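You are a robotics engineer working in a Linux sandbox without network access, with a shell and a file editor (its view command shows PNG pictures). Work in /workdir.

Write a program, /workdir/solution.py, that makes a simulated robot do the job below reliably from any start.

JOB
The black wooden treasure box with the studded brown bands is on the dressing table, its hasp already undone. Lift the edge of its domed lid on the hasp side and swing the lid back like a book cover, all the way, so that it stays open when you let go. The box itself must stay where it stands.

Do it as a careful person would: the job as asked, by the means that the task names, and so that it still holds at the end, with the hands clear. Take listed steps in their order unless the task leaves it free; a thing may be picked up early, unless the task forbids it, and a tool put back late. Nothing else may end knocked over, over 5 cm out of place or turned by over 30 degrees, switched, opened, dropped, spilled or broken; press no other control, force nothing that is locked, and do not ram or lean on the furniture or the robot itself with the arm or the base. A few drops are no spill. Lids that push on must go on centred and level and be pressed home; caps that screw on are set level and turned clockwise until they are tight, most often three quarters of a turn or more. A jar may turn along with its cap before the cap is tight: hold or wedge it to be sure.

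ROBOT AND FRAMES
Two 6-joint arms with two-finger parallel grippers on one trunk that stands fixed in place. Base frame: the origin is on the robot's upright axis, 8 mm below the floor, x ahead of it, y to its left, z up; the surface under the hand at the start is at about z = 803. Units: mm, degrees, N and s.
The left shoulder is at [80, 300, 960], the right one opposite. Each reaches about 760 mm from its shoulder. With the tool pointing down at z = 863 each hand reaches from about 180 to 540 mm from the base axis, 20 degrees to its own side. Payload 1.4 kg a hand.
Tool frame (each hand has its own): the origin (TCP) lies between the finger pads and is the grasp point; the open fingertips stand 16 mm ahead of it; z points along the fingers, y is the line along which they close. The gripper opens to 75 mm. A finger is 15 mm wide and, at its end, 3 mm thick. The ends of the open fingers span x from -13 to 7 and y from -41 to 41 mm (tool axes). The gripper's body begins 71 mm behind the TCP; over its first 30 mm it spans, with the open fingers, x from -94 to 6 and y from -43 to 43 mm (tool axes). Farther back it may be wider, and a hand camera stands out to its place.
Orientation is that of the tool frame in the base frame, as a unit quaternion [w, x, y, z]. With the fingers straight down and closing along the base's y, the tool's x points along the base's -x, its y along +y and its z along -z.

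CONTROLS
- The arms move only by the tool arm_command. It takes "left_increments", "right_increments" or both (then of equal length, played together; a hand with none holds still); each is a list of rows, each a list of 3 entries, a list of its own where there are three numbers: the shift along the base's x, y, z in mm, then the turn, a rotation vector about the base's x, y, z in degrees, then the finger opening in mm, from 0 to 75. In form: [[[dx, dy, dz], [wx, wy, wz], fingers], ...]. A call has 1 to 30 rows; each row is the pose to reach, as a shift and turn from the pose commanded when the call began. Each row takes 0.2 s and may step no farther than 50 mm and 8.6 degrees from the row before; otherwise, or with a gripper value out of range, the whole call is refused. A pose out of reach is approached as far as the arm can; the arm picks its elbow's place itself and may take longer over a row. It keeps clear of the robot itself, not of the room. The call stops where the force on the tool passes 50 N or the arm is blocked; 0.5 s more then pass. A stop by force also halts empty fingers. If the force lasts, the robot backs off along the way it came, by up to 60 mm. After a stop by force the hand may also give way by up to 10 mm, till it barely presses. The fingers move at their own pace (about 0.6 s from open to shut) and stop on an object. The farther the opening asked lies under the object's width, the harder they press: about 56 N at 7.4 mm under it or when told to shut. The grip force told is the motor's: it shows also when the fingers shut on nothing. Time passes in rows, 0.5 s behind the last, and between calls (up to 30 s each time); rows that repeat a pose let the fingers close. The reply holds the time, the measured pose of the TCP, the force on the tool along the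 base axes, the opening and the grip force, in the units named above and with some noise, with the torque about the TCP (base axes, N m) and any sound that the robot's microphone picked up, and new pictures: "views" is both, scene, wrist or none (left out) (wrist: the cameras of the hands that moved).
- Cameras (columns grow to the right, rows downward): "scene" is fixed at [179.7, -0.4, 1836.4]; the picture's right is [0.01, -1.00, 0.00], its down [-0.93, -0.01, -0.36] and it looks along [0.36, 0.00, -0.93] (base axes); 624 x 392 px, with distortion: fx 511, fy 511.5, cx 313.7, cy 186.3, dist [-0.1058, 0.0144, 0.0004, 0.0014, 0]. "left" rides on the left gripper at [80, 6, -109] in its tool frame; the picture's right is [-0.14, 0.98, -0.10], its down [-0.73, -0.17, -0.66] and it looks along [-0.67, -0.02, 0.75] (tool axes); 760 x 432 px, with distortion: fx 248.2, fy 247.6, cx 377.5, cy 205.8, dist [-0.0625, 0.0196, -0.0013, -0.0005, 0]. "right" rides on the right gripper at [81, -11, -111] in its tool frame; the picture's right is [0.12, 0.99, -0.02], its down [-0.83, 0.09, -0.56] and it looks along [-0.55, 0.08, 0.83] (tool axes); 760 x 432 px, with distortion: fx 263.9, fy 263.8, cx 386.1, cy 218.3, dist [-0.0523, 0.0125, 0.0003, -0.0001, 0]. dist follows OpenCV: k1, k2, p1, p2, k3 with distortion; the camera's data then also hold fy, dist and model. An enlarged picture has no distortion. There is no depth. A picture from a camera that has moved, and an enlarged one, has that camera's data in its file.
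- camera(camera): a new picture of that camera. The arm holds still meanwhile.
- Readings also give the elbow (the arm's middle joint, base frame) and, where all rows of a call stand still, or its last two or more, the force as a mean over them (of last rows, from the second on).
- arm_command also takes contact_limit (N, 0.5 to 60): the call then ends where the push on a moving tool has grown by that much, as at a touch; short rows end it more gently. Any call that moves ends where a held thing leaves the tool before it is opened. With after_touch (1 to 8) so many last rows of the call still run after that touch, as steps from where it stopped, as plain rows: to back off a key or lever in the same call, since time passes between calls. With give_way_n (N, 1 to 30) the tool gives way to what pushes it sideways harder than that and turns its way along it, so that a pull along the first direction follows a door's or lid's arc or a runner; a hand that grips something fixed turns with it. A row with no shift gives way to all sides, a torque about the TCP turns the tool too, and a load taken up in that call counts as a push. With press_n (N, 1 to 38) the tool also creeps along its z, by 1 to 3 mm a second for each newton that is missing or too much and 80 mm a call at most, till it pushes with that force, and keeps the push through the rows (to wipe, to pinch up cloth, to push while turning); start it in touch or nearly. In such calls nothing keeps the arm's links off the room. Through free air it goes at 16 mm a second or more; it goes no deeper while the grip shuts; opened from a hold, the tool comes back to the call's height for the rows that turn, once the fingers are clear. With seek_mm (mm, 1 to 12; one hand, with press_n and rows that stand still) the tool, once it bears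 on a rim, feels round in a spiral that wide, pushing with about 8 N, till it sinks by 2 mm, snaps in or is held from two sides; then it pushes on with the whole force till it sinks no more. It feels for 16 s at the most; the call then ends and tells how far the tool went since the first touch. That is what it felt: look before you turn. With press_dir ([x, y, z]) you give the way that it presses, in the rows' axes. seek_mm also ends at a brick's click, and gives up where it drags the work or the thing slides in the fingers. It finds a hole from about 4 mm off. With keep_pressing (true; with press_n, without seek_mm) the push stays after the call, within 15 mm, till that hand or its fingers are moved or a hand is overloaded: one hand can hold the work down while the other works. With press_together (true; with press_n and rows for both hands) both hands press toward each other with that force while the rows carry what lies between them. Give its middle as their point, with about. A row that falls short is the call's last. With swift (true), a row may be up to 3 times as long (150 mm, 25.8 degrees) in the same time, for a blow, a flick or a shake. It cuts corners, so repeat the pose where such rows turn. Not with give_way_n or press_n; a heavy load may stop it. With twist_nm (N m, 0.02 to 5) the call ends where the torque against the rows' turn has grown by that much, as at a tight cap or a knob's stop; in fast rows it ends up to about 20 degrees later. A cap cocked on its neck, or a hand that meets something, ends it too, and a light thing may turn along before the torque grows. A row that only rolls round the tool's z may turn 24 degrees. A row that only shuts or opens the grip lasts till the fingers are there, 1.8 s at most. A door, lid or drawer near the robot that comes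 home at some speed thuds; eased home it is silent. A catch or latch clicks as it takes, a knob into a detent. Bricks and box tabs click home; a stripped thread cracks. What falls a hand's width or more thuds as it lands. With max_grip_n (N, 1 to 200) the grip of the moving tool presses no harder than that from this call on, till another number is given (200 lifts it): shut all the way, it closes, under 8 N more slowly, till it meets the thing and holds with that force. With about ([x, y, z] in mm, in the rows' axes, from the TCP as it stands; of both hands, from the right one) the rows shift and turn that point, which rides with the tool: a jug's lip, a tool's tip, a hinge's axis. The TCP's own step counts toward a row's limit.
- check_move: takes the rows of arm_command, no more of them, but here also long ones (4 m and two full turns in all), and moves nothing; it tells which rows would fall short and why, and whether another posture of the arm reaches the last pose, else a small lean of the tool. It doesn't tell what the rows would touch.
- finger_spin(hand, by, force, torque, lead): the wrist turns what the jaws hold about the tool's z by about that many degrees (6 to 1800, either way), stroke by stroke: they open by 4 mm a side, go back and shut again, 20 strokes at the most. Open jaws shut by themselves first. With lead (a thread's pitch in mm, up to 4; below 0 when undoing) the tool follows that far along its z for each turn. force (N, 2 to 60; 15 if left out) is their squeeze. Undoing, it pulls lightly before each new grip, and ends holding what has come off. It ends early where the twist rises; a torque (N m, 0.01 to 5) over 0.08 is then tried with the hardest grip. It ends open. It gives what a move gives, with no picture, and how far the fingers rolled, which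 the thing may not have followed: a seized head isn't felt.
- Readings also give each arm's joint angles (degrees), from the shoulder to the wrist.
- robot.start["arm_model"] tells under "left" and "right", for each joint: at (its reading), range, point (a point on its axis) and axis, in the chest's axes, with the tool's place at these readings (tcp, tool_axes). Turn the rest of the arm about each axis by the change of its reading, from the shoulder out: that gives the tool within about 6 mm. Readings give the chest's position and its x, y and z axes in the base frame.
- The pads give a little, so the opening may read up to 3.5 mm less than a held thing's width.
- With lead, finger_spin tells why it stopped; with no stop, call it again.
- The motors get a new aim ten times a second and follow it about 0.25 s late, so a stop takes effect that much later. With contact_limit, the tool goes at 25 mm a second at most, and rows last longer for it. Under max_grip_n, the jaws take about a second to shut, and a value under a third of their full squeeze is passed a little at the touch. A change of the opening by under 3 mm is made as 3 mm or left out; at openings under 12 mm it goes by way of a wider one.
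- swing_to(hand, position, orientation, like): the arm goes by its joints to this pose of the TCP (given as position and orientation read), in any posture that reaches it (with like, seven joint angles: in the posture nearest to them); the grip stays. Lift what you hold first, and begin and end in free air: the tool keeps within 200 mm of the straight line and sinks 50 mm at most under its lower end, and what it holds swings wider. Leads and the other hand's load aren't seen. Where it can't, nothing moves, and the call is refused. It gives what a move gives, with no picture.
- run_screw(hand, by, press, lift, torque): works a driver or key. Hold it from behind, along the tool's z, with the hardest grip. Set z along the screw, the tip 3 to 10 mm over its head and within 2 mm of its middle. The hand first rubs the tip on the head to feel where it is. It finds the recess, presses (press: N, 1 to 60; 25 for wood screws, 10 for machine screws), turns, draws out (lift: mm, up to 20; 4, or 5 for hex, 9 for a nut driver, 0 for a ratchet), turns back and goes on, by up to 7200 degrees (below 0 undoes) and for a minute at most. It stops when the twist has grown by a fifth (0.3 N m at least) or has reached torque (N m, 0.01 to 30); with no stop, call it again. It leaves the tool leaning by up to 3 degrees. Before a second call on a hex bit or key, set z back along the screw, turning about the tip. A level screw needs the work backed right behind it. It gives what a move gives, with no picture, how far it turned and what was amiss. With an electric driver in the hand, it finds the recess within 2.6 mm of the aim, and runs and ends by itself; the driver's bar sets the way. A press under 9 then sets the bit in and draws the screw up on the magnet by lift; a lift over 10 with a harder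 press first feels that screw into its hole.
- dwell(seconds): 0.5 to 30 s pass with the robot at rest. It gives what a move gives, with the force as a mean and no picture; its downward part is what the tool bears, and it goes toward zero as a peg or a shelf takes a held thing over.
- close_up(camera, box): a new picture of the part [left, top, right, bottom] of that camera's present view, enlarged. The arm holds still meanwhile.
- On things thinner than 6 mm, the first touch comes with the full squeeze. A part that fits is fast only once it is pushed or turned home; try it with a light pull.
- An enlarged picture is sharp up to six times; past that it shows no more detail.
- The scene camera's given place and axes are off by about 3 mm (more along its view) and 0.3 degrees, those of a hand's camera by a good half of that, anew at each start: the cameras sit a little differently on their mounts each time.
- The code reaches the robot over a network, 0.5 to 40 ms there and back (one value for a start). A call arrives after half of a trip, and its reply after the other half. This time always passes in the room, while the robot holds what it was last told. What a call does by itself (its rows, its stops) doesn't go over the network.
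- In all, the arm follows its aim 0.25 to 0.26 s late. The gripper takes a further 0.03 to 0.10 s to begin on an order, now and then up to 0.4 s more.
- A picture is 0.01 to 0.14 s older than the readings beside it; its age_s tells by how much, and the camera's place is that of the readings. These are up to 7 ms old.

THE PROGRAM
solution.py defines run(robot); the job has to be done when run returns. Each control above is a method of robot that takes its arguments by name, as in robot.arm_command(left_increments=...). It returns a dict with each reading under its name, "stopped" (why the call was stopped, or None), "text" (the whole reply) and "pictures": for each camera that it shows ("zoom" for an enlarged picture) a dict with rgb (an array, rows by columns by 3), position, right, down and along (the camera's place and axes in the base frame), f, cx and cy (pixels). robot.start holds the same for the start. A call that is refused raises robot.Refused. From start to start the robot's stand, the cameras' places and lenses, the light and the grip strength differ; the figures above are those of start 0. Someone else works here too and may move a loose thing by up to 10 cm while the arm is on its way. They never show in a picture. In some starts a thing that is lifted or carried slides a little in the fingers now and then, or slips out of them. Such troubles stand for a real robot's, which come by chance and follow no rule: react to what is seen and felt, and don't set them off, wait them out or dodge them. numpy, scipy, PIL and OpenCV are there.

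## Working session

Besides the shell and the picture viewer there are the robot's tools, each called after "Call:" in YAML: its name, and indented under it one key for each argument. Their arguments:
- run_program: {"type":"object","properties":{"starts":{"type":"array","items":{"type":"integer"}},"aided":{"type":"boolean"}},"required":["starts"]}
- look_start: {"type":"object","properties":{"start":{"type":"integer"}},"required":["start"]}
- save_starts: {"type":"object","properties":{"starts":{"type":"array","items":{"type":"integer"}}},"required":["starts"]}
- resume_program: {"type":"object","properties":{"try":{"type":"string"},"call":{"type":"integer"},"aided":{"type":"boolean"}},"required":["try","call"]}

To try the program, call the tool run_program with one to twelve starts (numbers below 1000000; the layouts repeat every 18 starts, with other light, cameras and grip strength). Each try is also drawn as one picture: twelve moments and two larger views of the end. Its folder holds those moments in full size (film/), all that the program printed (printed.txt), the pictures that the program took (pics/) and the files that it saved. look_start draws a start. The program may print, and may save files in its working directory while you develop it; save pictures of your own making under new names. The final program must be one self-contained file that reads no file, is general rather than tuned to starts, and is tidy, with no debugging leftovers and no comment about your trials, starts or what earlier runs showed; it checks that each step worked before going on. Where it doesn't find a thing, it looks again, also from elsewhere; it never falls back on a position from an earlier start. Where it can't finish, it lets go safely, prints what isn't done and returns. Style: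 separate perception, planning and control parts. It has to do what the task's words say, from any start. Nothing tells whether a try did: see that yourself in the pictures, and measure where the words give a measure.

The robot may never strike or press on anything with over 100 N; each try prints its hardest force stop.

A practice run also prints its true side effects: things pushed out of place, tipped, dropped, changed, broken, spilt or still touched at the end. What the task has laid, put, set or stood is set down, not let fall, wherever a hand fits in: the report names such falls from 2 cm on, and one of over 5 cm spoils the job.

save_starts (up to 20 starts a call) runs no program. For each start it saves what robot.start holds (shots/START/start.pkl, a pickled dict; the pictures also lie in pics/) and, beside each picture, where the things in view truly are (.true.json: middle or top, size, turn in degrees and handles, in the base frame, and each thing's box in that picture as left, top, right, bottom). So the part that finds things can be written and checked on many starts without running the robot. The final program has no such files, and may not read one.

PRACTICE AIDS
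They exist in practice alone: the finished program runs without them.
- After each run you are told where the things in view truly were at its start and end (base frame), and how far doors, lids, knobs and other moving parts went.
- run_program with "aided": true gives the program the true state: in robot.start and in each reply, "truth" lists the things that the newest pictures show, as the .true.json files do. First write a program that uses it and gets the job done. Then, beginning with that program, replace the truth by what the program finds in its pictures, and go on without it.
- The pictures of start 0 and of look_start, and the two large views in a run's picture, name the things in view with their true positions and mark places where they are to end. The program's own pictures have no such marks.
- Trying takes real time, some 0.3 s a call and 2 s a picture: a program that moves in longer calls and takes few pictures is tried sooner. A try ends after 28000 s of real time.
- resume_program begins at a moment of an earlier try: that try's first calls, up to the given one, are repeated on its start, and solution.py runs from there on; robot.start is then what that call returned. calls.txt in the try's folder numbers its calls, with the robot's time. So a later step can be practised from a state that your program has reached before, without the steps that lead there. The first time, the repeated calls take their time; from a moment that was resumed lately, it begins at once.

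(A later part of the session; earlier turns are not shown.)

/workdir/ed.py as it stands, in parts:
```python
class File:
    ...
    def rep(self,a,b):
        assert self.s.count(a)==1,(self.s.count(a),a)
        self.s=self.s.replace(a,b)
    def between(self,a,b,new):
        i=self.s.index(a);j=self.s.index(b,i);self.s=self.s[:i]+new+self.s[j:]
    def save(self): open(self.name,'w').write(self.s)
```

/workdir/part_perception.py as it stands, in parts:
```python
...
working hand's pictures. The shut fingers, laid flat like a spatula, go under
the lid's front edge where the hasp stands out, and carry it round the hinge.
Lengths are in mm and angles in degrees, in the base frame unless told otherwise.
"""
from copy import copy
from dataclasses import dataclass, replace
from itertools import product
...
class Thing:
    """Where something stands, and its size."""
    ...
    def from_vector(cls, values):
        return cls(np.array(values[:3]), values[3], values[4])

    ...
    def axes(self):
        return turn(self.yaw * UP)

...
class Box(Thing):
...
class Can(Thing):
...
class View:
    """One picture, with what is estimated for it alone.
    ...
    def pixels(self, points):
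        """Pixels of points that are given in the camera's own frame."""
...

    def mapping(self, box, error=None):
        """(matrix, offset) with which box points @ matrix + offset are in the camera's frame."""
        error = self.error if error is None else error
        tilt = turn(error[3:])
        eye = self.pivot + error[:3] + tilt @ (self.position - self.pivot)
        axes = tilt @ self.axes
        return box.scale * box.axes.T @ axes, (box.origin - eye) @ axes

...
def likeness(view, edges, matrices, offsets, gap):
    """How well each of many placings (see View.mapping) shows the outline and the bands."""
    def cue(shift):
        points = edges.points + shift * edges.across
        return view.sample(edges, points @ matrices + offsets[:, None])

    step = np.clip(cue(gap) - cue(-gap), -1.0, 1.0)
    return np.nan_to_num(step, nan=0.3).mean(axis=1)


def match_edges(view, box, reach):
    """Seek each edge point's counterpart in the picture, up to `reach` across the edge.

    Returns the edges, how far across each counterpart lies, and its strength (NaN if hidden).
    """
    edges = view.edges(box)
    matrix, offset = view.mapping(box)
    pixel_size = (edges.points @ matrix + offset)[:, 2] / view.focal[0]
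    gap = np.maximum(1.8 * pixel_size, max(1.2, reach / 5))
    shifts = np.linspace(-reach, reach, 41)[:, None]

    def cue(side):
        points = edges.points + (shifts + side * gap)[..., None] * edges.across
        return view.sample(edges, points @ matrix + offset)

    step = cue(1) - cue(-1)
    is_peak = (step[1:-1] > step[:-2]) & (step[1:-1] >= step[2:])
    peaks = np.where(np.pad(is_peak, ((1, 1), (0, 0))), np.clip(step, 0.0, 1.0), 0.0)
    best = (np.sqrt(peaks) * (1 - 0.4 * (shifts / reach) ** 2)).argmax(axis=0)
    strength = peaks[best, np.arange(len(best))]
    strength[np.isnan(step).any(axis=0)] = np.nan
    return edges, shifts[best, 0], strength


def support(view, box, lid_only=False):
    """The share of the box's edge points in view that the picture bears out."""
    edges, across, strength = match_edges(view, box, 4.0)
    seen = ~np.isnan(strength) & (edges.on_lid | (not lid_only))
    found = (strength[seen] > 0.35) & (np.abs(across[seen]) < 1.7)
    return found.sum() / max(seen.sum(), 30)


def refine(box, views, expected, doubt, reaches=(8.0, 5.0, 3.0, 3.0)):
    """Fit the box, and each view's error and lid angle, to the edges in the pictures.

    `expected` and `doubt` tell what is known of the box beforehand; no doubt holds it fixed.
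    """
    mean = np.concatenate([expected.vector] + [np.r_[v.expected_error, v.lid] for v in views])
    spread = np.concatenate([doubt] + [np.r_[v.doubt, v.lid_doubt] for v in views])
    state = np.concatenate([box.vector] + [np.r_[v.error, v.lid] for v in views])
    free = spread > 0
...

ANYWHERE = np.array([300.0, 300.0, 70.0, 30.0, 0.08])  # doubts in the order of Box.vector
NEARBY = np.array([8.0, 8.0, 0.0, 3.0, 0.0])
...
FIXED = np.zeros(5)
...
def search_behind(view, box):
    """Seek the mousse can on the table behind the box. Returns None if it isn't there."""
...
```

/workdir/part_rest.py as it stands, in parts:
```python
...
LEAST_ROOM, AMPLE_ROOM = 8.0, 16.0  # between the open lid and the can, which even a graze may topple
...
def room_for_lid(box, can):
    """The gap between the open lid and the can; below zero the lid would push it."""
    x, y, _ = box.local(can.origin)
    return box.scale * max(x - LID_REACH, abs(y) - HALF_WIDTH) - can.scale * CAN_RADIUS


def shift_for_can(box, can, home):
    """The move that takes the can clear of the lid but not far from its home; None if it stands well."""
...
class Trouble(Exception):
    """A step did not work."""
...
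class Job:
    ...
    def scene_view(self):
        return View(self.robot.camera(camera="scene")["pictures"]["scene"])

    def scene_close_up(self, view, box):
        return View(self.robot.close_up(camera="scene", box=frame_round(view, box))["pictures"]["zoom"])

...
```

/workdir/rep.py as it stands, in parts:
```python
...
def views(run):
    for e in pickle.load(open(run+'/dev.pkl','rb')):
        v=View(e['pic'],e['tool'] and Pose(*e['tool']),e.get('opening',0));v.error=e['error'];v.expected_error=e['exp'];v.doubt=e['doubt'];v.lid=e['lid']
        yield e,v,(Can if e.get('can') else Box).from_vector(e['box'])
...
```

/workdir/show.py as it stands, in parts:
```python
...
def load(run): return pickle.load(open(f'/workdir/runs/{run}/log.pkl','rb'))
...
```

```bash
cd /workdir && cat part_rest.py
```

```text
# ----------------------------------------------------------------------------
# Planning
# ----------------------------------------------------------------------------

PITCHES = (14.0, 20.0, 26.0, 32.0)  # of the fingers below level; the flattest pushes the box least
TOE_IN = 6.0
BEARING = (HASP_ROOT + HASP_END) / 2  # where the fingertip carries the lid
UNDER = BEARING - 28 * UP
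AHEAD = UNDER - [40.0, 0.0, 0.0]
SWING_STEP = 4.0
LID_AJAR, LID_BALANCE, LID_LEANING = 20.0, 76.0, 84.0  # past its balance the lid can't fall shut
FOLLOW_THROUGH = 2.0

SHOULDER = np.array([80.0, 300.0, 960.0])
CAN_PITCHES = (26.0, 23.0, 20.0, 18.0, 16.0, 14.0, 12.0)  # flatter reaches farther, but lowers the camera
CAP_GRIP, CAN_LIFT, CAN_STEP = 218.0, 12.0, 4.0
CAMERA_OVER_LID = 25.0
SPARE_REACH = 22.0  # the soft joints have to be aimed beyond where they are to go
LEAST_ROOM, AMPLE_ROOM = 8.0, 16.0  # between the open lid and the can, which even a graze may topple
CAN_SHIFT, MOST_CAN_SHIFT = 38.0, 45.0  # the most to aim for, and the most to leave it at


def tool_axes(pitch, yaw=0.0, roll=0.0):
    """The fingers point `pitch` below level toward `yaw`; with no roll they close sideways."""
    down = np.diag([-1.0, 1.0, -1.0])
    return turn(yaw * UP) @ turn([0.0, pitch - 90.0, 0.0]) @ down @ turn([0.0, 0.0, roll])


def rest_pose(side, spread=320.0):
    """High and to the side, out of the scene camera's view of the table."""
    return Pose(np.array([300.0, OUTWARD[side] * spread, 1000.0]), tool_axes(80.0))


def swing_angles(start, end):
    """Lid angles in small steps from `start` (left out) to `end`."""
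    count = max(1, int(np.ceil(abs(end - start) / SWING_STEP)))
    return np.linspace(start, end, count + 1)[1:]


@dataclass
class Plan:
    """One hand's poses for a box, as its readings should tell them.

    `tip_error` is how far the fingertip truly lies from where it is read.
    """
    box: Box
    side: str
    pitch: float
    tip_error: np.ndarray

    def tip_at(self, point):
        """The flat fingers, camera to the outside, with their tip at a point of the box frame."""
        outward = OUTWARD[self.side]
        axes = tool_axes(self.pitch, self.box.yaw - outward * TOE_IN, outward * 90.0)
        return Pose(self.box.place(point) - self.tip_error - axes @ FINGERTIP, axes)

    def far_look(self):
        """Higher than the box, where the hand's camera sees all of it beside the fingers."""
        place = self.box.place([-85.0, OUTWARD[self.side] * 165.0, 85.0])
        return Pose(place, tool_axes(65.0, self.box.yaw))

    def near_look(self):
        return self.tip_at([HASP_END[0] - 37.0, OUTWARD[self.side] * 15.0, 15.0])

    def carry(self, lid):
        return self.tip_at(swung(BEARING, lid))

    def leave(self, lid):
        """Upward first, so that the fingers can't drag the lid's edge, then toward the robot."""
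        tip = swung(BEARING, lid)
        return [self.tip_at(tip + [-15.0, 0.0, 22.0]), self.tip_at([-60.0, 0.0, tip[2] + 22.0])]

    def route(self):
        """What has to be in reach, with room below for aiming against the joints' friction."""
        approach = [self.far_look(), self.near_look(), self.tip_at(AHEAD - 20 * UP), self.tip_at(UNDER)]
        swing = [self.carry(lid) for lid in np.linspace(0.0, LID_OPEN, 5)]
        return approach + swing + self.leave(LID_OPEN)


def room_for_lid(box, can):
    """The gap between the open lid and the can; below zero the lid would push it."""
    x, y, _ = box.local(can.origin)
    return box.scale * max(x - LID_REACH, abs(y) - HALF_WIDTH) - can.scale * CAN_RADIUS


def shift_for_can(box, can, home):
    """The move that takes the can clear of the lid but not far from its home; None if it stands well."""
    length = np.clip(AMPLE_ROOM - room_for_lid(box, home), 0.0, CAN_SHIFT)
    needed = min(LEAST_ROOM, room_for_lid(box, home) + length - 3.0)
    strayed = (can.origin - home.origin) * LEVEL
    if room_for_lid(box, can) >= needed and np.linalg.norm(strayed) <= MOST_CAN_SHIFT:
        return None
    return length * box.axes[:, 0] - strayed


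def steps(start, end):
    """Offsets in short steps from `start` (left out) to `end`."""
    return np.linspace(start, end, int(np.ceil(np.linalg.norm(end - start) / CAN_STEP)) + 1)[1:]


@dataclass
class CanPlan:
    """One hand's poses for taking the can by its cap and moving it by `shift`.

    `error` is the shift and turn from the hand's readings to where it truly is.
    """
    can: Can
    shift: np.ndarray
    side: str
    pitch: float
    error: np.ndarray

    @property
    def from_shoulder(self):
        return unit(self.can.place(CAP_GRIP * UP) - SHOULDER * [1.0, OUTWARD[self.side], 1.0])

    def hold(self, offset=0.0):
        """The hand in line with the arm, its jaws level round the cap, moved by `offset`."""
        ahead = unit(self.from_shoulder * LEVEL)
        levelling = turn(-(self.error[3:] @ ahead) * ahead)
        axes = levelling @ tool_axes(self.pitch, np.degrees(np.arctan2(ahead[1], ahead[0])))
        return Pose(self.can.place(CAP_GRIP * UP) + offset - self.error[:3], axes)

    def short_of(self, offset=0.0):
        return self.hold(offset - 65.0 * self.hold().axes[:, 2] + 8.0 * UP)

    def camera_height(self, mount):
        """How high the hand's camera, which hangs below the fingers, truly is at the grip."""
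        pose = self.hold()
        return (pose.tip + self.error[:3] + turn(self.error[3:]) @ (pose.place(mount) - pose.tip))[2]

    def carry(self):
        """The can's offsets on its way, close above the table. Taking up its weight needs two goes."""
        lifted = CAN_LIFT * UP
        return [lifted, lifted, *steps(lifted, lifted + self.shift)]

    def route(self, spare):
        beyond = spare * unit(self.from_shoulder + 0.3 * UP)
        return [self.short_of()] + [self.hold(offset + beyond) for offset in self.carry()]


# ----------------------------------------------------------------------------
# Control
# ----------------------------------------------------------------------------

ATTEMPTS = 4
LID_TOLERANCE = 4.0
FINGERS_OPEN, CAP_SQUEEZE = 75.0, 20.0


class Trouble(Exception):
    """A step did not work."""


class Arm:
    """Moves one hand by steps from where its readings say that it is.

    `pose` and `opening` are the readings; `fingers` is the opening that is commanded,
    and `may_sink` is how much lower than now the hand may be aimed.
    """
    ROW_LENGTH, ROW_TURN, MOST_ROWS = 25.0, 6.0, 30

    def __init__(self, robot, side):
        self.robot, self.side = robot, side
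        self.fingers, self.may_sink = 0.0, np.inf
        self._read(robot.start)
        self.camera_mount = (robot.start["pictures"][side]["position"] - self.pose.position) @ self.pose.axes

    def _read(self, reply):
        w, x, y, z = reply[f"{self.side}_orientation"]
        self.pose = Pose(np.array(reply[f"{self.side}_position"], float),
                         Rotation.from_quat([x, y, z, w]).as_matrix())
        self.opening = reply[f"{self.side}_opening"]

    def _command(self, rows, **options):
        reply = self.robot.arm_command(**{f"{self.side}_increments": rows}, **options)
        self._read(reply)
        if reply["stopped"]:
            raise Trouble(f"the {self.side} arm was stopped: {reply['stopped']}")

    def _row(self, shift, spin):
        return [shift.tolist(), spin.tolist(), self.fingers]

    def reaches(self, poses):
        rows = [self._row(*self.pose.way_to(pose)) for pose in poses]
        return "fall short" not in self.robot.check_move(**{f"{self.side}_increments": rows})["text"]

    def move(self, target, row_length=ROW_LENGTH):
        shift, spin = self.pose.way_to(target)
        shift[2] = max(shift[2], -self.may_sink)
        self.may_sink += shift[2]
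        rows = max(np.linalg.norm(shift) / row_length, np.linalg.norm(spin) / self.ROW_TURN, 1.0)
        calls = int(np.ceil(rows / self.MOST_ROWS))
        shares = np.linspace(0.0, 1.0 / calls, int(np.ceil(rows / calls)) + 1)[1:]
        for _ in range(calls):
            self._command([self._row(share * shift, share * spin) for share in shares])

    def settle(self, target, tolerance=2.5, row_length=ROW_LENGTH, slack=5.0, point=FINGERTIP):
        """Move, then aim again by what the soft joints have left over at a point of the tool."""
        for _ in range(5):
            self.move(target, row_length)
            miss = np.linalg.norm(target.place(point) - self.pose.place(point))
            if miss <= tolerance:
                break
        if miss > tolerance + slack:
            raise Trouble(f"the {self.side} hand stays {miss:.0f} mm from its aim")
        return miss

    def work_fingers(self, opening):
        """Open or shut the fingers slowly, with the hand at rest."""
        self.fingers = opening
        steps = np.linspace(self.opening, opening, 13)[1:].tolist() + [opening] * 4
        self._command([[[0, 0, 0], [0, 0, 0], step] for step in steps], max_grip_n=CAP_SQUEEZE)

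    def wait(self, seconds):
        self._read(self.robot.dwell(seconds=seconds))

    def look(self):
        self.wait(0.5)
        return View(self.robot.camera(camera=self.side)["pictures"][self.side], self.pose, self.opening)


class Job:
    """The steps of opening the lid; each checks its result and raises Trouble if it failed."""

    def __init__(self, robot):
        self.robot = robot
        self.arms = {side: Arm(robot, side) for side in OUTWARD}
        self.plan = None
        self.views = []
        self.hand_error = np.zeros(6)
        self.can_home = None
        self.way_out = []  # poses by which the working hand gets clear from where it is now

    @property
    def arm(self):
        return self.arms[self.plan.side]

    def attempt(self, other_hand):
        lid = self.lid_from_above() if self.plan else None
        seen_open = False
        if lid is None or lid < LID_AJAR:
            self.survey(other_hand)
            self.make_room(other_hand)
            self.reach_under()
            self.lift_edge()
            seen_open = self.swing_back()
            self.withdraw()
        elif lid < LID_OPEN - LID_TOLERANCE:
            self.push_home(lid)
        self.confirm_open(seen_open)

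    def survey(self, other_hand):
        """Find the box, choose the hand, and measure the box with that hand's camera too."""
        box, overview = self.find_box()
        self.views, self.hand_error = [overview], np.zeros(6)
        sides = sorted(OUTWARD, key=lambda side: OUTWARD[side] * box.origin[1], reverse=not other_hand)
        self.choose_plan(box, sides)
        self.measure_from(self.plan.far_look(), height_doubt=30.0)
        self.choose_plan(self.plan.box, [self.plan.side])

    def scene_view(self):
        return View(self.robot.camera(camera="scene")["pictures"]["scene"])

    def scene_close_up(self, view, box):
        return View(self.robot.close_up(camera="scene", box=frame_round(view, box))["pictures"]["zoom"])

    def sightings(self):
        """The likeliest box in one view after another: the scene camera's, then the hands'."""
        for spread in (320.0, 400.0):
            for side, arm in self.arms.items():
                arm.move(rest_pose(side, spread))
            whole = self.scene_view()
            box = search_table(whole)
            if support(whole, box) >= ENOUGH_SUPPORT / 2:
                view = self.scene_close_up(whole, box)
                view.error = whole.error
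                yield refine(box, [view], USUAL_BOX, ANYWHERE), view
        for side, arm in self.arms.items():
            arm.move(rest_pose(side, 220.0))
            view = arm.look()
            arm.move(rest_pose(side))
            yield search_table(view), view

    def find_box(self):
        for box, view in self.sightings():
            if support(view, box) >= ENOUGH_SUPPORT:
                return box, view
        raise Trouble("no camera shows the shut box")

    def choose_plan(self, box, sides):
        for side in sides:
            for pitch in PITCHES:
                plan = Plan(box, side, pitch, self.hand_error[:3])
                if self.arms[side].reaches(plan.route()):
                    self.plan = plan
                    return
        raise Trouble("the lid's path is out of reach")

    def measure_from(self, pose, height_doubt=0.0):
        """Look with the hand, and fit the box and the hand's error to all pictures so far."""
        self.arm.settle(pose, tolerance=8.0)
        view = self.arm.look()
        box = align_hand_view(view, self.plan.box, self.views[0].position, height_doubt)
        self.views.append(view)
        box = refine(box, self.views, USUAL_BOX, ANYWHERE)
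        if support(view, box) < ENOUGH_SUPPORT or (np.abs(view.error) > 3.5 * HAND_DOUBT).any():
            raise Trouble("the hand's camera doesn't show the box where it was")
        self.plan.box = box
        self.adopt_error(view)

    def adopt_error(self, view):
        self.hand_error, self.plan.tip_error = view.error, view.error[:3]

    def watch_lid(self, guesses):
        """The lid's angle (None if unclear) as the working hand's camera shows it, and the view."""
        view = self.arm.look()
        view.expected_error, view.doubt = self.hand_error, DRIFT_DOUBT
        return measure_lid(view, self.plan.box, guesses), view

    def make_room(self, other_hand):
        """If the lid would knock against the tall can behind the box, set the can back a little."""
        for _ in range(4):
            can = search_behind(self.views[0], self.plan.box)
            shift = can and shift_for_can(self.plan.box, can, self.can_home or can)
            if shift is None:
                return
            self.can_home = self.can_home or can
            self.move_can(CanPlan(can, shift, self.plan.side, CAN_PITCHES[0], self.hand_error))
            self.withdraw()
            self.survey(other_hand)
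        raise Trouble("the can is not seen clear of the lid's way")

    def choose_can_pitch(self, plan):
        """The steepest hand with reach to spare, else the flattest whose camera clears the shut lid."""
        lowest = self.plan.box.place(LID_HEIGHT * UP)[2] + CAMERA_OVER_LID
        for pitch in CAN_PITCHES:
            if replace(plan, pitch=pitch).camera_height(self.arm.camera_mount) < lowest:
                break
            plan.pitch = pitch
            if self.arm.reaches(plan.route(SPARE_REACH)):
                return
        if not self.arm.reaches(plan.route(0.0)):
            raise Trouble("the can that stands in the lid's way is out of reach")

    def sight_can(self, plan, doubt):
        """Correct the plan by where the hand's camera shows the can."""
        view = self.arm.look()
        view.expected_error, view.doubt = plan.error, doubt
        align_hand_view(view, plan.can)
        refine(plan.can, [view], plan.can, FIXED)
        if support(view, plan.can) < ENOUGH_CAN_SUPPORT:
            raise Trouble("the hand's camera doesn't show the can where it was")
        plan.error = view.error

    def reach_round_cap(self, plan):
        self.arm.fingers = FINGERS_OPEN
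        self.way_out = [self.plan.far_look()]
        self.arm.settle(plan.short_of(8.0 * UP), tolerance=8.0)
        self.sight_can(plan, HAND_DOUBT)
        self.choose_can_pitch(plan)
        self.arm.settle(plan.short_of())
        self.way_out.insert(0, plan.short_of())
        for _ in range(3):
            self.arm.settle(plan.hold(), tolerance=2.0, row_length=8.0)
            self.sight_can(plan, DRIFT_DOUBT)
            miss = (plan.hold().position - self.arm.pose.position) @ self.arm.pose.axes
            if (np.abs(miss) < [6.0, 3.0, 6.0]).all():
                return
        raise Trouble("the can's cap is not seen between the fingers")

    def holds_cap(self, can):
        return abs(self.arm.opening - 2 * CAP_RADIUS * can.scale) < 8.0

    def move_can(self, plan):
        """Carry the can, steering by its foot, and lower it before letting go.

        The hand is never aimed lower than at the grip, so it can't lean on a can that has slid down.
        """
        self.reach_round_cap(plan)
        grip, offset = self.arm.pose, np.zeros(3)
        foot = -CAP_GRIP * plan.can.scale * UP @ grip.axes
        self.arm.work_fingers(0.0)
        self.arm.may_sink = 0.0
        try:
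            for offset in plan.carry():
                if not self.holds_cap(plan.can):
                    raise Trouble("the fingers don't hold the can's cap")
                if self.arm.settle(grip.moved(offset), 4.0, CAN_STEP, np.inf, foot) > 2 * CAN_LIFT:
                    break
            for lower in steps(offset, offset * LEVEL - 2.0 * UP):
                self.arm.settle(grip.moved(lower), 3.0, CAN_STEP, np.inf, foot)
        finally:
            self.arm.may_sink = np.inf
            self.arm.work_fingers(FINGERS_OPEN)
            self.way_out[0] = plan.short_of((self.arm.pose.position - plan.hold().position) * LEVEL)

    def reach_under(self):
        """Bring the fingertip under the hasp without touching anything."""
        self.way_out = [self.plan.far_look()]
        self.measure_from(self.plan.near_look())
        self.arm.settle(self.plan.tip_at(AHEAD))
        self.way_out = [self.plan.tip_at(AHEAD), self.plan.near_look(), self.plan.far_look()]
        for _ in range(3):
            self.arm.settle(self.plan.tip_at(UNDER), tolerance=2.0, row_length=8.0)
            _, view = self.watch_lid([0.0])
            if support(view, self.plan.box) < ENOUGH_SUPPORT:
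                break
            self.adopt_error(view)
            if np.linalg.norm(self.plan.tip_at(UNDER).tip - self.arm.pose.tip) < 7.0:
                return
        raise Trouble("the fingertip is not seen under the hasp")

    def carry(self, start, end):
        """Follow the lid's arc. Short of its balance, the way out sets the lid down again."""
        for lid in swing_angles(start, end):
            if lid < LID_BALANCE:
                self.way_out.insert(0, self.arm.pose)
            else:
                self.way_out = self.plan.leave(lid)
            self.arm.settle(self.plan.carry(lid), row_length=6.0)

    def lift_edge(self):
        self.carry(-3 * SWING_STEP, LID_AJAR)
        lid, _ = self.watch_lid([LID_AJAR, 0.0])
        if lid is not None and lid < LID_TOLERANCE:
            self.way_out = self.plan.leave(LID_AJAR) + [self.plan.far_look()]
            raise Trouble("the lid did not come up")

    def swing_back(self):
        """Carry the lid past its balance, and on to its stop unless it has sunk there by itself."""
        self.carry(LID_AJAR, LID_LEANING)
        if self.lid_at_stop():
            return True
        self.carry(LID_LEANING, LID_OPEN + FOLLOW_THROUGH)
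        return self.lid_at_stop()

    def lid_at_stop(self):
        self.arm.wait(1.0)
        lid, _ = self.watch_lid([LID_OPEN, LID_LEANING, 0.0])
        return lid is not None and lid > LID_OPEN - LID_TOLERANCE

    def withdraw(self):
        if self.plan is None:
            return
        while self.way_out:
            self.arm.settle(self.way_out.pop(0), tolerance=6.0, row_length=12.0)
        self.arm.fingers = 0.0
        self.arm.move(rest_pose(self.plan.side))

    def lid_from_above(self):
        view = self.scene_close_up(self.scene_view(), self.plan.box)
        return measure_lid(view, self.plan.box, [LID_OPEN, LID_LEANING, 0.0], NEARBY)

    def push_home(self, lid):
        """Return to a lid that leans back short of its stop."""
        start = lid - 2 * SWING_STEP
        for pose in reversed(self.plan.leave(start)):
            self.arm.settle(pose, tolerance=6.0)
            self.way_out.insert(0, pose)
        self.carry(start, LID_OPEN + 2 * FOLLOW_THROUGH)
        self.withdraw()

    def confirm_open(self, seen_open):
        """With the hands clear, see that the lid has stayed at its stop."""
        lid = self.lid_from_above()
        if lid is None and not seen_open:
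            raise Trouble("the lid can't be made out")
        if lid is not None and lid < (LID_LEANING if seen_open else LID_OPEN - LID_TOLERANCE):
            raise Trouble(f"the lid stands at {lid:.0f} degrees")


def run(robot):
    job = Job(robot)
    for attempt in range(ATTEMPTS):
        try:
            job.attempt(other_hand=attempt == 2)
            print("The lid is open all the way and the hands are clear.")
            return
        except (Trouble, robot.Refused) as trouble:
            print(f"Attempt {attempt + 1}: {trouble}.")
        try:
            job.withdraw()
        except (Trouble, robot.Refused) as trouble:
            print(f"The hand could not get clear: {trouble}.")
            break
    print("Not done: the lid of the treasure box is not seen open all the way.")
```

```bash
cd /workdir && cat part_dev.py && cat ed.py && cat rep.py && cat can8.py | head -60 && ls runs | tail -30 2>/dev/null; ls
```

```text
# ---- development wrapper ----
import pickle as _pk
_run = run
_LOG = []
_MOVES = []
def _wrap():
    np.set_printoptions(suppress=True, precision=1, linewidth=200)
    g = globals()
    init = View.__init__
    def vinit(self, picture, tool=None, opening=0.0):
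        init(self, picture, tool, opening); self.pic = picture; self.tool = tool; self.opening = opening
    View.__init__ = vinit
    def rec(tag, v, b, **kw):
        _LOG.append(dict(tag=tag, pic=v.pic, tool=v.tool and (v.tool.position, v.tool.axes), box=b.vector, error=v.error.copy(), exp=v.expected_error.copy(),
                         doubt=v.doubt, opening=v.opening, can=isinstance(b, Can), lid=v.lid, sup=support(v, b), lsup=support(v, b, True), **kw))
    ml = measure_lid
    def measure(view, box, guesses, *a):
        r = ml(view, box, guesses, *a); rec('lid', view, refine(box, [view], box, a[0]) if a else box, guesses=guesses, box0=box.vector, res=r); return r
    g['measure_lid'] = measure
    mf = Job.measure_from
    def measure_from(self, *a, **k):
        try: mf(self, *a, **k)
        finally: rec('hand', self.views[-1], self.plan.box, pitch=self.plan.pitch, side=self.plan.side)
    Job.measure_from = measure_from
    sb = search_behind
    def behind(view, box):
        c = sb(view, box)
        if c: rec('behind', view, c, room=room_for_lid(box, c)); print('can', c.origin, 'room %.1f' % room_for_lid(box, c))
        else: print('no can')
        return c
    g['search_behind'] = behind
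    sc = Job.sight_can
    lk = Arm.look
    def look(self):
        self.last_view = lk(self); return self.last_view
    Arm.look = look
    def sight_can(self, plan, doubt):
        try: sc(self, plan, doubt)
        finally: rec('cap', self.arm.last_view, plan.can, pitch=plan.pitch)
    Job.sight_can = sight_can
    cm = Arm._command
    def command(self, rows, **k):
        try: cm(self, rows, **k)
        finally: _MOVES.append((self.side, rows[-1], self.pose.position, self.pose.axes, self.opening, self.text))
    Arm._command = command
    wf = Arm.work_fingers
    def work(self, opening):
        if opening: self.robot.camera(camera=self.side)
        wf(self, opening); self.robot.camera(camera=self.side)
    Arm.work_fingers = work
    rd = Arm._read
    def read(self, reply):
        rd(self, reply); self.text = reply.get('text')
    Arm._read = read
    sg = Job.sightings
    def sightings(self):
        for b, v in sg(self):
            rec('sight', v, b); yield b, v
    Job.sightings = sightings
def run(robot):
    _wrap()
    try: _run(robot)
    finally: _pk.dump(_LOG, open('dev.pkl', 'wb')); _pk.dump(_MOVES, open('moves.pkl', 'wb'))
class File:
    def __init__(self,name): self.name=name; self.s=open(name).read()
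    def rep(self,a,b):
        assert self.s.count(a)==1,(self.s.count(a),a)
        self.s=self.s.replace(a,b)
    def between(self,a,b,new):
        i=self.s.index(a);j=self.s.index(b,i);self.s=self.s[:i]+new+self.s[j:]
    def save(self): open(self.name,'w').write(self.s)
from off import *
def views(run):
    for e in pickle.load(open(run+'/dev.pkl','rb')):
        v=View(e['pic'],e['tool'] and Pose(*e['tool']),e.get('opening',0));v.error=e['error'];v.expected_error=e['exp'];v.doubt=e['doubt'];v.lid=e['lid']
        yield e,v,(Can if e.get('can') else Box).from_vector(e['box'])
def picture(run,scale=0.7,cols=3):
    sheet([draw(e['pic'],v,b,'%s %.0f'%(e['tag'],v.lid)) for e,v,b in views(run)],'pics/s.png',cols,scale)
if __name__=='__main__':
  for run in sorted(sum([glob.glob(f'runs/{a}*') for a in sys.argv[1:]],[])):
    s=int(run.split('start')[1]);T=tbox(truth(s%18));L=pickle.load(open(run+'/dev.pkl','rb'));H=[e for e in L if e['tag']=='hand']
    print(s,H[-1]['side'][0],int(H[-1]['pitch']),'box',(H[-1]['box']-T.vector)*[1,1,1,1,100],'sup',' '.join('%d'%(100*e['sup']) for e in L),'lid',' '.join('%.1f/%d'%(e['lid'],100*e['lsup']) for e in L if e['tag']=='lid'),'d',*[e['error'][:3].round().astype(int) for e in L if e['tool']])
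from rep import *
import kin
from multiprocessing import Pool
def overviews():
    for run in glob.glob('runs/010_*'):
        s=int(run.split('start')[1]);T,pics=pickle.load(open(run+'/survey.pkl','rb'));yield s%18,pics[2]['zoom']
    for run in glob.glob('runs/00[89]_*')+glob.glob('runs/013_*'):
        s=int(run.split('start')[1]);yield s%18,pickle.load(open(run+'/dev.pkl','rb'))[0]['pic']
def one(a):
    s,pic=a;b=tbox(truth(s));v=View(pic);refine(b,[v],b,FIXED,(10,6,4,3));c=search_behind(v,b);return s,b.vector,c.vector,support(v,c)
if not os.path.exists('cans.pkl'):
    with Pool(4) as p: pickle.dump(sorted(p.map(one,list(dict(overviews()).items())),key=lambda x:x[0]),open('cans.pkl','wb'))
m=kin.M['left'];print(np.array(m['point']).round().tolist(),np.round(m['tcp']),m['at'],m['range'])
P=np.array(m['point']);l1=np.linalg.norm(P[3]-P[1]);l2=np.linalg.norm(P[4]-P[3]);L=np.linalg.norm(np.array(m['tcp'])-P[4]);print(l1,l2,L)
for s,b,c,sup in pickle.load(open('cans.pkl','rb')):
    b=Box.from_vector(b);c=Can.from_vector(c);room=(b.local(c.origin)[0]-LID_REACH)*b.scale-CAN_RADIUS*c.scale
    d=np.clip(16-room,0,39);sg=1 if c.origin[1]>0 else -1;side='left' if sg>0 else 'right';out=[]
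    p=c.place(215*UP)+d*b.axes[:,0]+9*UP;a=unit((p-[80,300*sg,0])*LEVEL)
    for pitch in (28,24,21,18,14,10):
        q,e=kin.ik(side,p,kin.ori(pitch,np.degrees(np.arctan2(a[1],a[0]))));pts=kin.fk(side,q)[2]
        R=kin.ori(pitch,np.degrees(np.arctan2(a[1],a[0])));w=p+R@(np.array(m['tool_axes'])@(P[4]-np.array(m['tcp'])))
        out.append('%3.0f(%2.0f)'%(l1+l2-np.linalg.norm(w-pts[1]),q[3]))
    print('%2d'%s,'sup %.2f room %3.0f d %2.0f'%(sup,room,d),'boxy %4.0f'%b.origin[1],p.round(),*out)
012_start131
012_start140
013_start200
013_start201
013_start202
013_start203
013_start204
013_start209
013_start215
013_start218
014_start202
014_start209
015_start118
015_start202
015_start204
015_start209
016_start204
017_start204
018_start204
019_start202
019_start203
019_start204
019_start218
020_start202
020_start203
020_start204
020_start218
021_start203
021_start204
021_start218
al.py
al2.py
ba.py
can1.py
can2.py
can3.py
can4.py
can5.py
can6.py
can7.py
can8.py
cans.pkl
clr.py
common.py
ct.py
ed.py
kin.py
lid1.py
lid2.py
mv.py
mv2.py
mv3.py
off.py
off2.py
old
part_cantest.py
part_dev.py
part_perception.py
part_rest.py
part_survey.py
part_truth.py
pics
probe.py
reach.py
rep.py
runs
sheet.py
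shots
show.py
slide.py
solution.py
solution_v009.py
start0
sv.py
sv2.py
tr.py
```

```bash
cd /workdir && cp part_rest.py old/part_rest_021b.py && cp part_perception.py old/part_perception_021b.py && cat > e1.py <<'EOF'
from ed import File
f=File('part_perception.py')
f.rep('''the lid's front edge where the hasp stands out, and carry it round the hinge.
''','''the lid's front edge where the hasp stands out, and carry it round the hinge.
If the open lid would knock over the tall can behind the box, the can is first
set back by the few centimetres that the lid needs.

''')
f.rep('''    def mapping(self, box, error=None):
        """(matrix, offset) with which box points @ matrix + offset are in the camera's frame."""''',
'''    def mapping(self, thing, error=None):
        """(matrix, offset) with which a thing's points @ matrix + offset are in the camera's frame."""''')
f.rep("return box.scale * box.axes.T @ axes, (box.origin - eye) @ axes","return thing.scale * thing.axes.T @ axes, (thing.origin - eye) @ axes")
f.rep("shows the outline and the bands.","shows the edges.")
f.rep("def match_edges(view, box, reach):","def match_edges(view, thing, reach):")
f.rep('''    edges = view.edges(box)
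    matrix, offset = view.mapping(box)
    pixel_size''','''    edges = view.edges(thing)
    matrix, offset = view.mapping(thing)
    pixel_size''')
f.rep('''def support(view, box, lid_only=False):
    """The share of the box's edge points in view that the picture bears out."""
    edges, across, strength = match_edges(view, box, 4.0)''','''def support(view, thing, lid_only=False):
    """The share of a thing's edge points in view that the picture bears out."""
    edges, across, strength = match_edges(view, thing, 4.0)''')
i=f.s.index('def refine(');j=f.s.index('ANYWHERE = ')
f.s=f.s[:i]+f.s[i:j].replace('box','thing').replace('Fit the thing','Fit a thing')+f.s[j:]
f.rep("order of Box.vector","order of Thing.vector")
f.save()
f=File('part_rest.py')
f.rep('''LEAST_ROOM, AMPLE_ROOM = 8.0, 16.0  # between the open lid and the can, which even a graze may topple
''','''BARE_ROOM, SAFE_ROOM, AMPLE_ROOM = 3.0, 8.0, 16.0  # from the open lid to the can, which a graze may topple
''')
f.rep('''def shift_for_can(box, can, home):''','''def shift_for_can(box, can, home, least_room):''')
f.rep("min(LEAST_ROOM, room","min(least_room, room")
f.rep("ATTEMPTS = 4","ATTEMPTS = 6")
f.rep("other_hand=attempt == 2","other_hand=attempt % 3 == 2")
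f.rep('''        self.can_home = None
''','''        self.can_home, self.least_room = None, SAFE_ROOM
''')
f.rep('''    def make_room(self, other_hand):''','''    def find_can(self):
        """The can behind the box as seen from above, or else from the hand; None if neither shows it."""
        return next(filter(None, (search_behind(view, self.plan.box) for view in self.views)), None)

    def make_room(self, other_hand):''')
f.rep('''            can = search_behind(self.views[0], self.plan.box)
            shift = can and shift_for_can(self.plan.box, can, self.can_home or can)
''','''            can = self.find_can()
            shift = can and shift_for_can(self.plan.box, can, self.can_home or can, self.least_room)
''')
f.rep('''            raise Trouble("the can that stands in the lid's way is out of reach")''','''            self.least_room = BARE_ROOM
            raise Trouble("the can behind the box is out of reach")''')
f.rep('''        refine(plan.can, [view], plan.can, FIXED)
''','')
f.save()
EOF
python3 e1.py && cat part_perception.py part_rest.py > solution.py && python3 -c "import solution" && awk 'length>110{print FILENAME": "FNR": "length}' solution.py; cat off.py; nproc
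```

```text
import sys,time,glob,pickle,importlib,os
import numpy as np,cv2
from part_perception import *
from show import load,bright
from sheet import sheet
from tr import truth
np.set_printoptions(suppress=True,precision=1,linewidth=220)
def tbox(T):
    P=np.array(T['treasure box lid']['pivot']);H=np.array(T['treasure box hasp']['pivot']);f=P-H;f[2]=0;s=np.linalg.norm(f)/119.3;f/=np.linalg.norm(f)
    if 'treasure box' in T: s=T['treasure box']['size'][0]/200
    return Box(P-f*115.5*s,np.degrees(np.arctan2(f[1],f[0])),s)
def tool(r,h):
    q=r[h+'_orientation'];return Pose(np.array(r[h+'_position']),Rotation.from_quat([*q[1:],q[0]]).as_matrix())
def draw(pic,v,box,txt=''):
    a=np.ascontiguousarray(bright(pic['rgb']));a[np.isnan(v.cues[...,0])]//=2
    e,ac,st=match_edges(v,box,4.);m,o=v.mapping(box)
    for p,x,s in zip(v.pixels(e.points@m+o),ac,st):
        cv2.circle(a,tuple(int(round(k*4)) for k in p),5,(0,0,255) if np.isnan(s) else (0,255,0) if s>.35 and abs(x)<1.7 else (255,0,0),-1,cv2.LINE_AA,2)
    cv2.putText(a,txt,(5,22),0,0.8,(255,255,0),2);return a
if __name__=='__main__':
    ims=[]
    for s in sorted(int(x) for x in os.listdir('shots')):
        pic=pickle.load(open(f'shots/{s}/start.pkl','rb'))['pictures']['scene'];v=View(pic);t=time.time()
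        b=search_table(v);T=tbox(truth(s));c=along_sight(b,v.position,T.origin[2]-b.origin[2])
        print(s,'sup %.2f'%support(v,b),'dz %.0f'%(b.origin[2]-T.origin[2]),(c.vector-T.vector)*[1,1,1,1,100],'%.1fs'%(time.time()-t))
2
```

```bash
cd /workdir && cat > can9.py <<'EOF'
from rep import *
C={s:(Box.from_vector(b),Can.from_vector(c)) for s,b,c,_ in pickle.load(open('cans.pkl','rb'))}
for run in sorted(glob.glob('runs/00[89]_*')+glob.glob('runs/013_*')):
    s=int(run.split('start')[1])
    try: e,v,b=[x for x in views(run) if x[0]['tag']=='hand'][0]
    except Exception as x: print(run,x);continue
    c=search_behind(v,b);print(s,s%18,'room ref %.1f'%room_for_lid(*C[s%18]),'hand', c and '%.1f sup %.2f'%(room_for_lid(b,c),support(v,c)), c and (c.origin-C[s%18][1].origin))
EOF
python3 can9.py
```

```text
Traceback (most recent call last):
  File "/workdir/can9.py", line 7, in <module>
    c=search_behind(v,b);print(s,s%18,'room ref %.1f'%room_for_lid(*C[s%18]),'hand', c and '%.1f sup %.2f'%(room_for_lid(b,c),support(v,c)), c and (c.origin-C[s%18][1].origin))
                                                      ^^^^^^^^^^^^
NameError: name 'room_for_lid' is not defined
```

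```bash
cd /workdir && sed -i '1a from solution import room_for_lid' can9.py && python3 can9.py
```

```text
1 1 room ref 25.9 hand None None
2 2 room ref -24.9 hand -10.1 sup 0.62 [ 13.1 -18.2  -7.2]
9 9 room ref 19.0 hand 50.7 sup 0.53 [30.7 -9.1 -6.4]
111 3 room ref -10.7 hand 30.4 sup 0.59 [45.1 21.4  0.5]
112 4 room ref -15.4 hand None None
114 6 room ref -18.7 hand None None
115 7 room ref 13.2 hand 6.5 sup 0.62 [-0.4 -2.5 -3.6]
116 8 room ref -0.9 hand None None
118 10 room ref 1.4 hand None None
119 11 room ref -4.3 hand -14.8 sup 0.66 [-11.8  -5.1  -0.4]
120 12 room ref 10.0 hand 3.8 sup 0.54 [-12.1   1.9  -0.4]
121 13 room ref 30.6 hand 41.1 sup 0.64 [9.3 8.6 2.2]
123 15 room ref 10.2 hand None None
200 2 room ref -24.9 hand -13.2 sup 0.63 [ 9.  -5.8  1.1]
201 3 room ref -10.7 hand -10.9 sup 0.56 [-2.8  1.5  3.6]
202 4 room ref -15.4 hand None None
203 5 room ref -6.9 hand -11.0 sup 0.65 [12.9 -3.6 -9.9]
204 6 room ref -18.7 hand None None
209 11 room ref -4.3 hand -7.9 sup 0.60 [-1.5 -3.6 -5.3]
215 17 room ref 33.9 hand None None
218 2 room ref -24.9 hand -35.6 sup 0.60 [-10.8   6.   -0.7]
```

```bash
cd /workdir && cat > can10.py <<'EOF'
from rep import *
from solution import room_for_lid
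C={s:(Box.from_vector(b),Can.from_vector(c),sup) for s,b,c,sup in pickle.load(open('cans.pkl','rb'))}
print({s:round(c[2],2) for s,c in C.items()})
for run in sorted(glob.glob('runs/00[89]_*')+glob.glob('runs/01[123]_*')):
    s=int(run.split('start')[1])
    try:
        V=list(views(run)); b=[x for x in V if x[0]['tag']=='hand'][0][2]; v=V[0][1]
    except Exception as x: print(run,x);continue
    refine(b,[v],b,FIXED,(10,6,4,3))
    c=search_behind(v,b);print(s,s%18,'room ref %.1f'%room_for_lid(*C[s%18][:2]),'scene', c and '%.1f sup %.2f'%(room_for_lid(b,c),support(v,c)))
EOF
python3 can10.py
```

```text
{0: np.float64(0.85), 1: np.float64(0.78), 2: np.float64(0.9), 3: np.float64(0.9), 4: np.float64(1.0), 5: np.float64(0.9), 6: np.float64(0.9), 7: np.float64(0.88), 8: np.float64(0.76), 9: np.float64(0.93), 10: np.float64(0.97), 11: np.float64(0.88), 12: np.float64(0.82), 13: np.float64(0.91), 14: np.float64(0.97), 15: np.float64(0.84), 16: np.float64(0.82), 17: np.float64(0.73)}
1 1 room ref 25.9 scene 25.6 sup 0.78
2 2 room ref -24.9 scene -25.3 sup 0.84
9 9 room ref 19.0 scene 18.7 sup 0.93
111 3 room ref -10.7 scene -10.5 sup 0.87
112 4 room ref -15.4 scene -16.7 sup 0.87
114 6 room ref -18.7 scene -17.6 sup 0.85
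115 7 room ref 13.2 scene 13.3 sup 0.85
116 8 room ref -0.9 scene -1.1 sup 0.80
118 10 room ref 1.4 scene 1.5 sup 0.97
119 11 room ref -4.3 scene -5.0 sup 0.85
120 12 room ref 10.0 scene 9.7 sup 0.84
121 13 room ref 30.6 scene 30.5 sup 0.90
123 15 room ref 10.2 scene 10.3 sup 0.81
114 6 room ref -18.7 scene -17.5 sup 0.84
112 4 room ref -15.4 scene -16.2 sup 0.90
128 2 room ref -24.9 scene -24.0 sup 0.76
131 5 room ref -6.9 scene -6.3 sup 0.90
140 14 room ref -10.6 scene -10.8 sup 0.91
200 2 room ref -24.9 scene -25.1 sup 0.90
201 3 room ref -10.7 scene -10.5 sup 0.90
202 4 room ref -15.4 scene -15.9 sup 1.00
203 5 room ref -6.9 scene -7.3 sup 0.88
204 6 room ref -18.7 scene -19.1 sup 0.88
209 11 room ref -4.3 scene -4.4 sup 0.93
215 17 room ref 33.9 scene 34.4 sup 0.71
218 2 room ref -24.9 scene -24.2 sup 0.81
```

```bash
cd /workdir && cat > e2.py <<'EOF'
from ed import File
f=File('part_rest.py')
f.between('    def find_can(self):','    def make_room(','''    def find_can(self):
        """The can behind the box; None if a second picture doesn't show one there either."""
        box = self.plan.box
        can = search_behind(self.views[0], box)
        if can is None:
            view = self.scene_close_up(self.scene_view(), box)
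            refine(box, [view], box, FIXED)
            can = search_behind(view, box)
        return can

''')
f.save()
EOF
python3 e2.py && cat part_perception.py part_rest.py > solution.py && cat > can11.py <<'EOF'
from rep import *
import part_perception as pp
pp.ENOUGH_CAN_SUPPORT=0
for run in sorted(glob.glob('runs/00[89]_*')+glob.glob('runs/013_*')):
    s=int(run.split('start')[1])
    V=list(views(run)); b=[x for x in V if x[0]['tag']=='hand'][0][2]; e,v,_=V[0]
    refine(b,[v],b,FIXED,(10,6,4,3))
    c=search_behind(v,b);m,o=v.mapping(c)
    ring=np.array([[27*np.cos(a),27*np.sin(a),z] for a in np.linspace(0,6.3,20) for z in (0,238)])
    mask=np.zeros(e['pic']['rgb'].shape[:2],np.uint8);cv2.fillConvexPoly(mask,cv2.convexHull(np.int32(v.pixels(ring@m+o))),255)
    pic=dict(e['pic']);pic['rgb']=cv2.inpaint(np.ascontiguousarray(pic['rgb'],np.uint8),mask,5,cv2.INPAINT_TELEA)
    w=View(pic);w.error=v.error;d=search_behind(w,b);print(s,'%.2f -> %.2f'%(support(v,c),support(w,d)),end=' | ')
EOF
python3 can11.py; cat part_perception.py part_rest.py part_dev.py > solution.py
```

```text
1 0.78 -> 0.29 | 2 0.84 -> 0.19 | 9 0.93 -> 0.27 | 111 0.87 -> 0.28 | 112 0.87 -> 0.17 | 114 0.85 -> 0.29 | 115 0.85 -> 0.28 | 116 0.80 -> 0.17 | 118 0.97 -> 0.22 | 119 0.85 -> 0.28 | 120 0.84 -> 0.23 | 121 0.90 -> 0.23 | 123 0.81 -> 0.23 | 200 0.90 -> 0.26 | 201 0.90 -> 0.36 | 202 1.00 -> 0.16 | 203 0.88 -> 0.35 | 204 0.88 -> 0.21 | 209 0.93 -> 0.24 | 215 0.71 -> 0.13 | 218 0.81 -> 0.26 | 
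```

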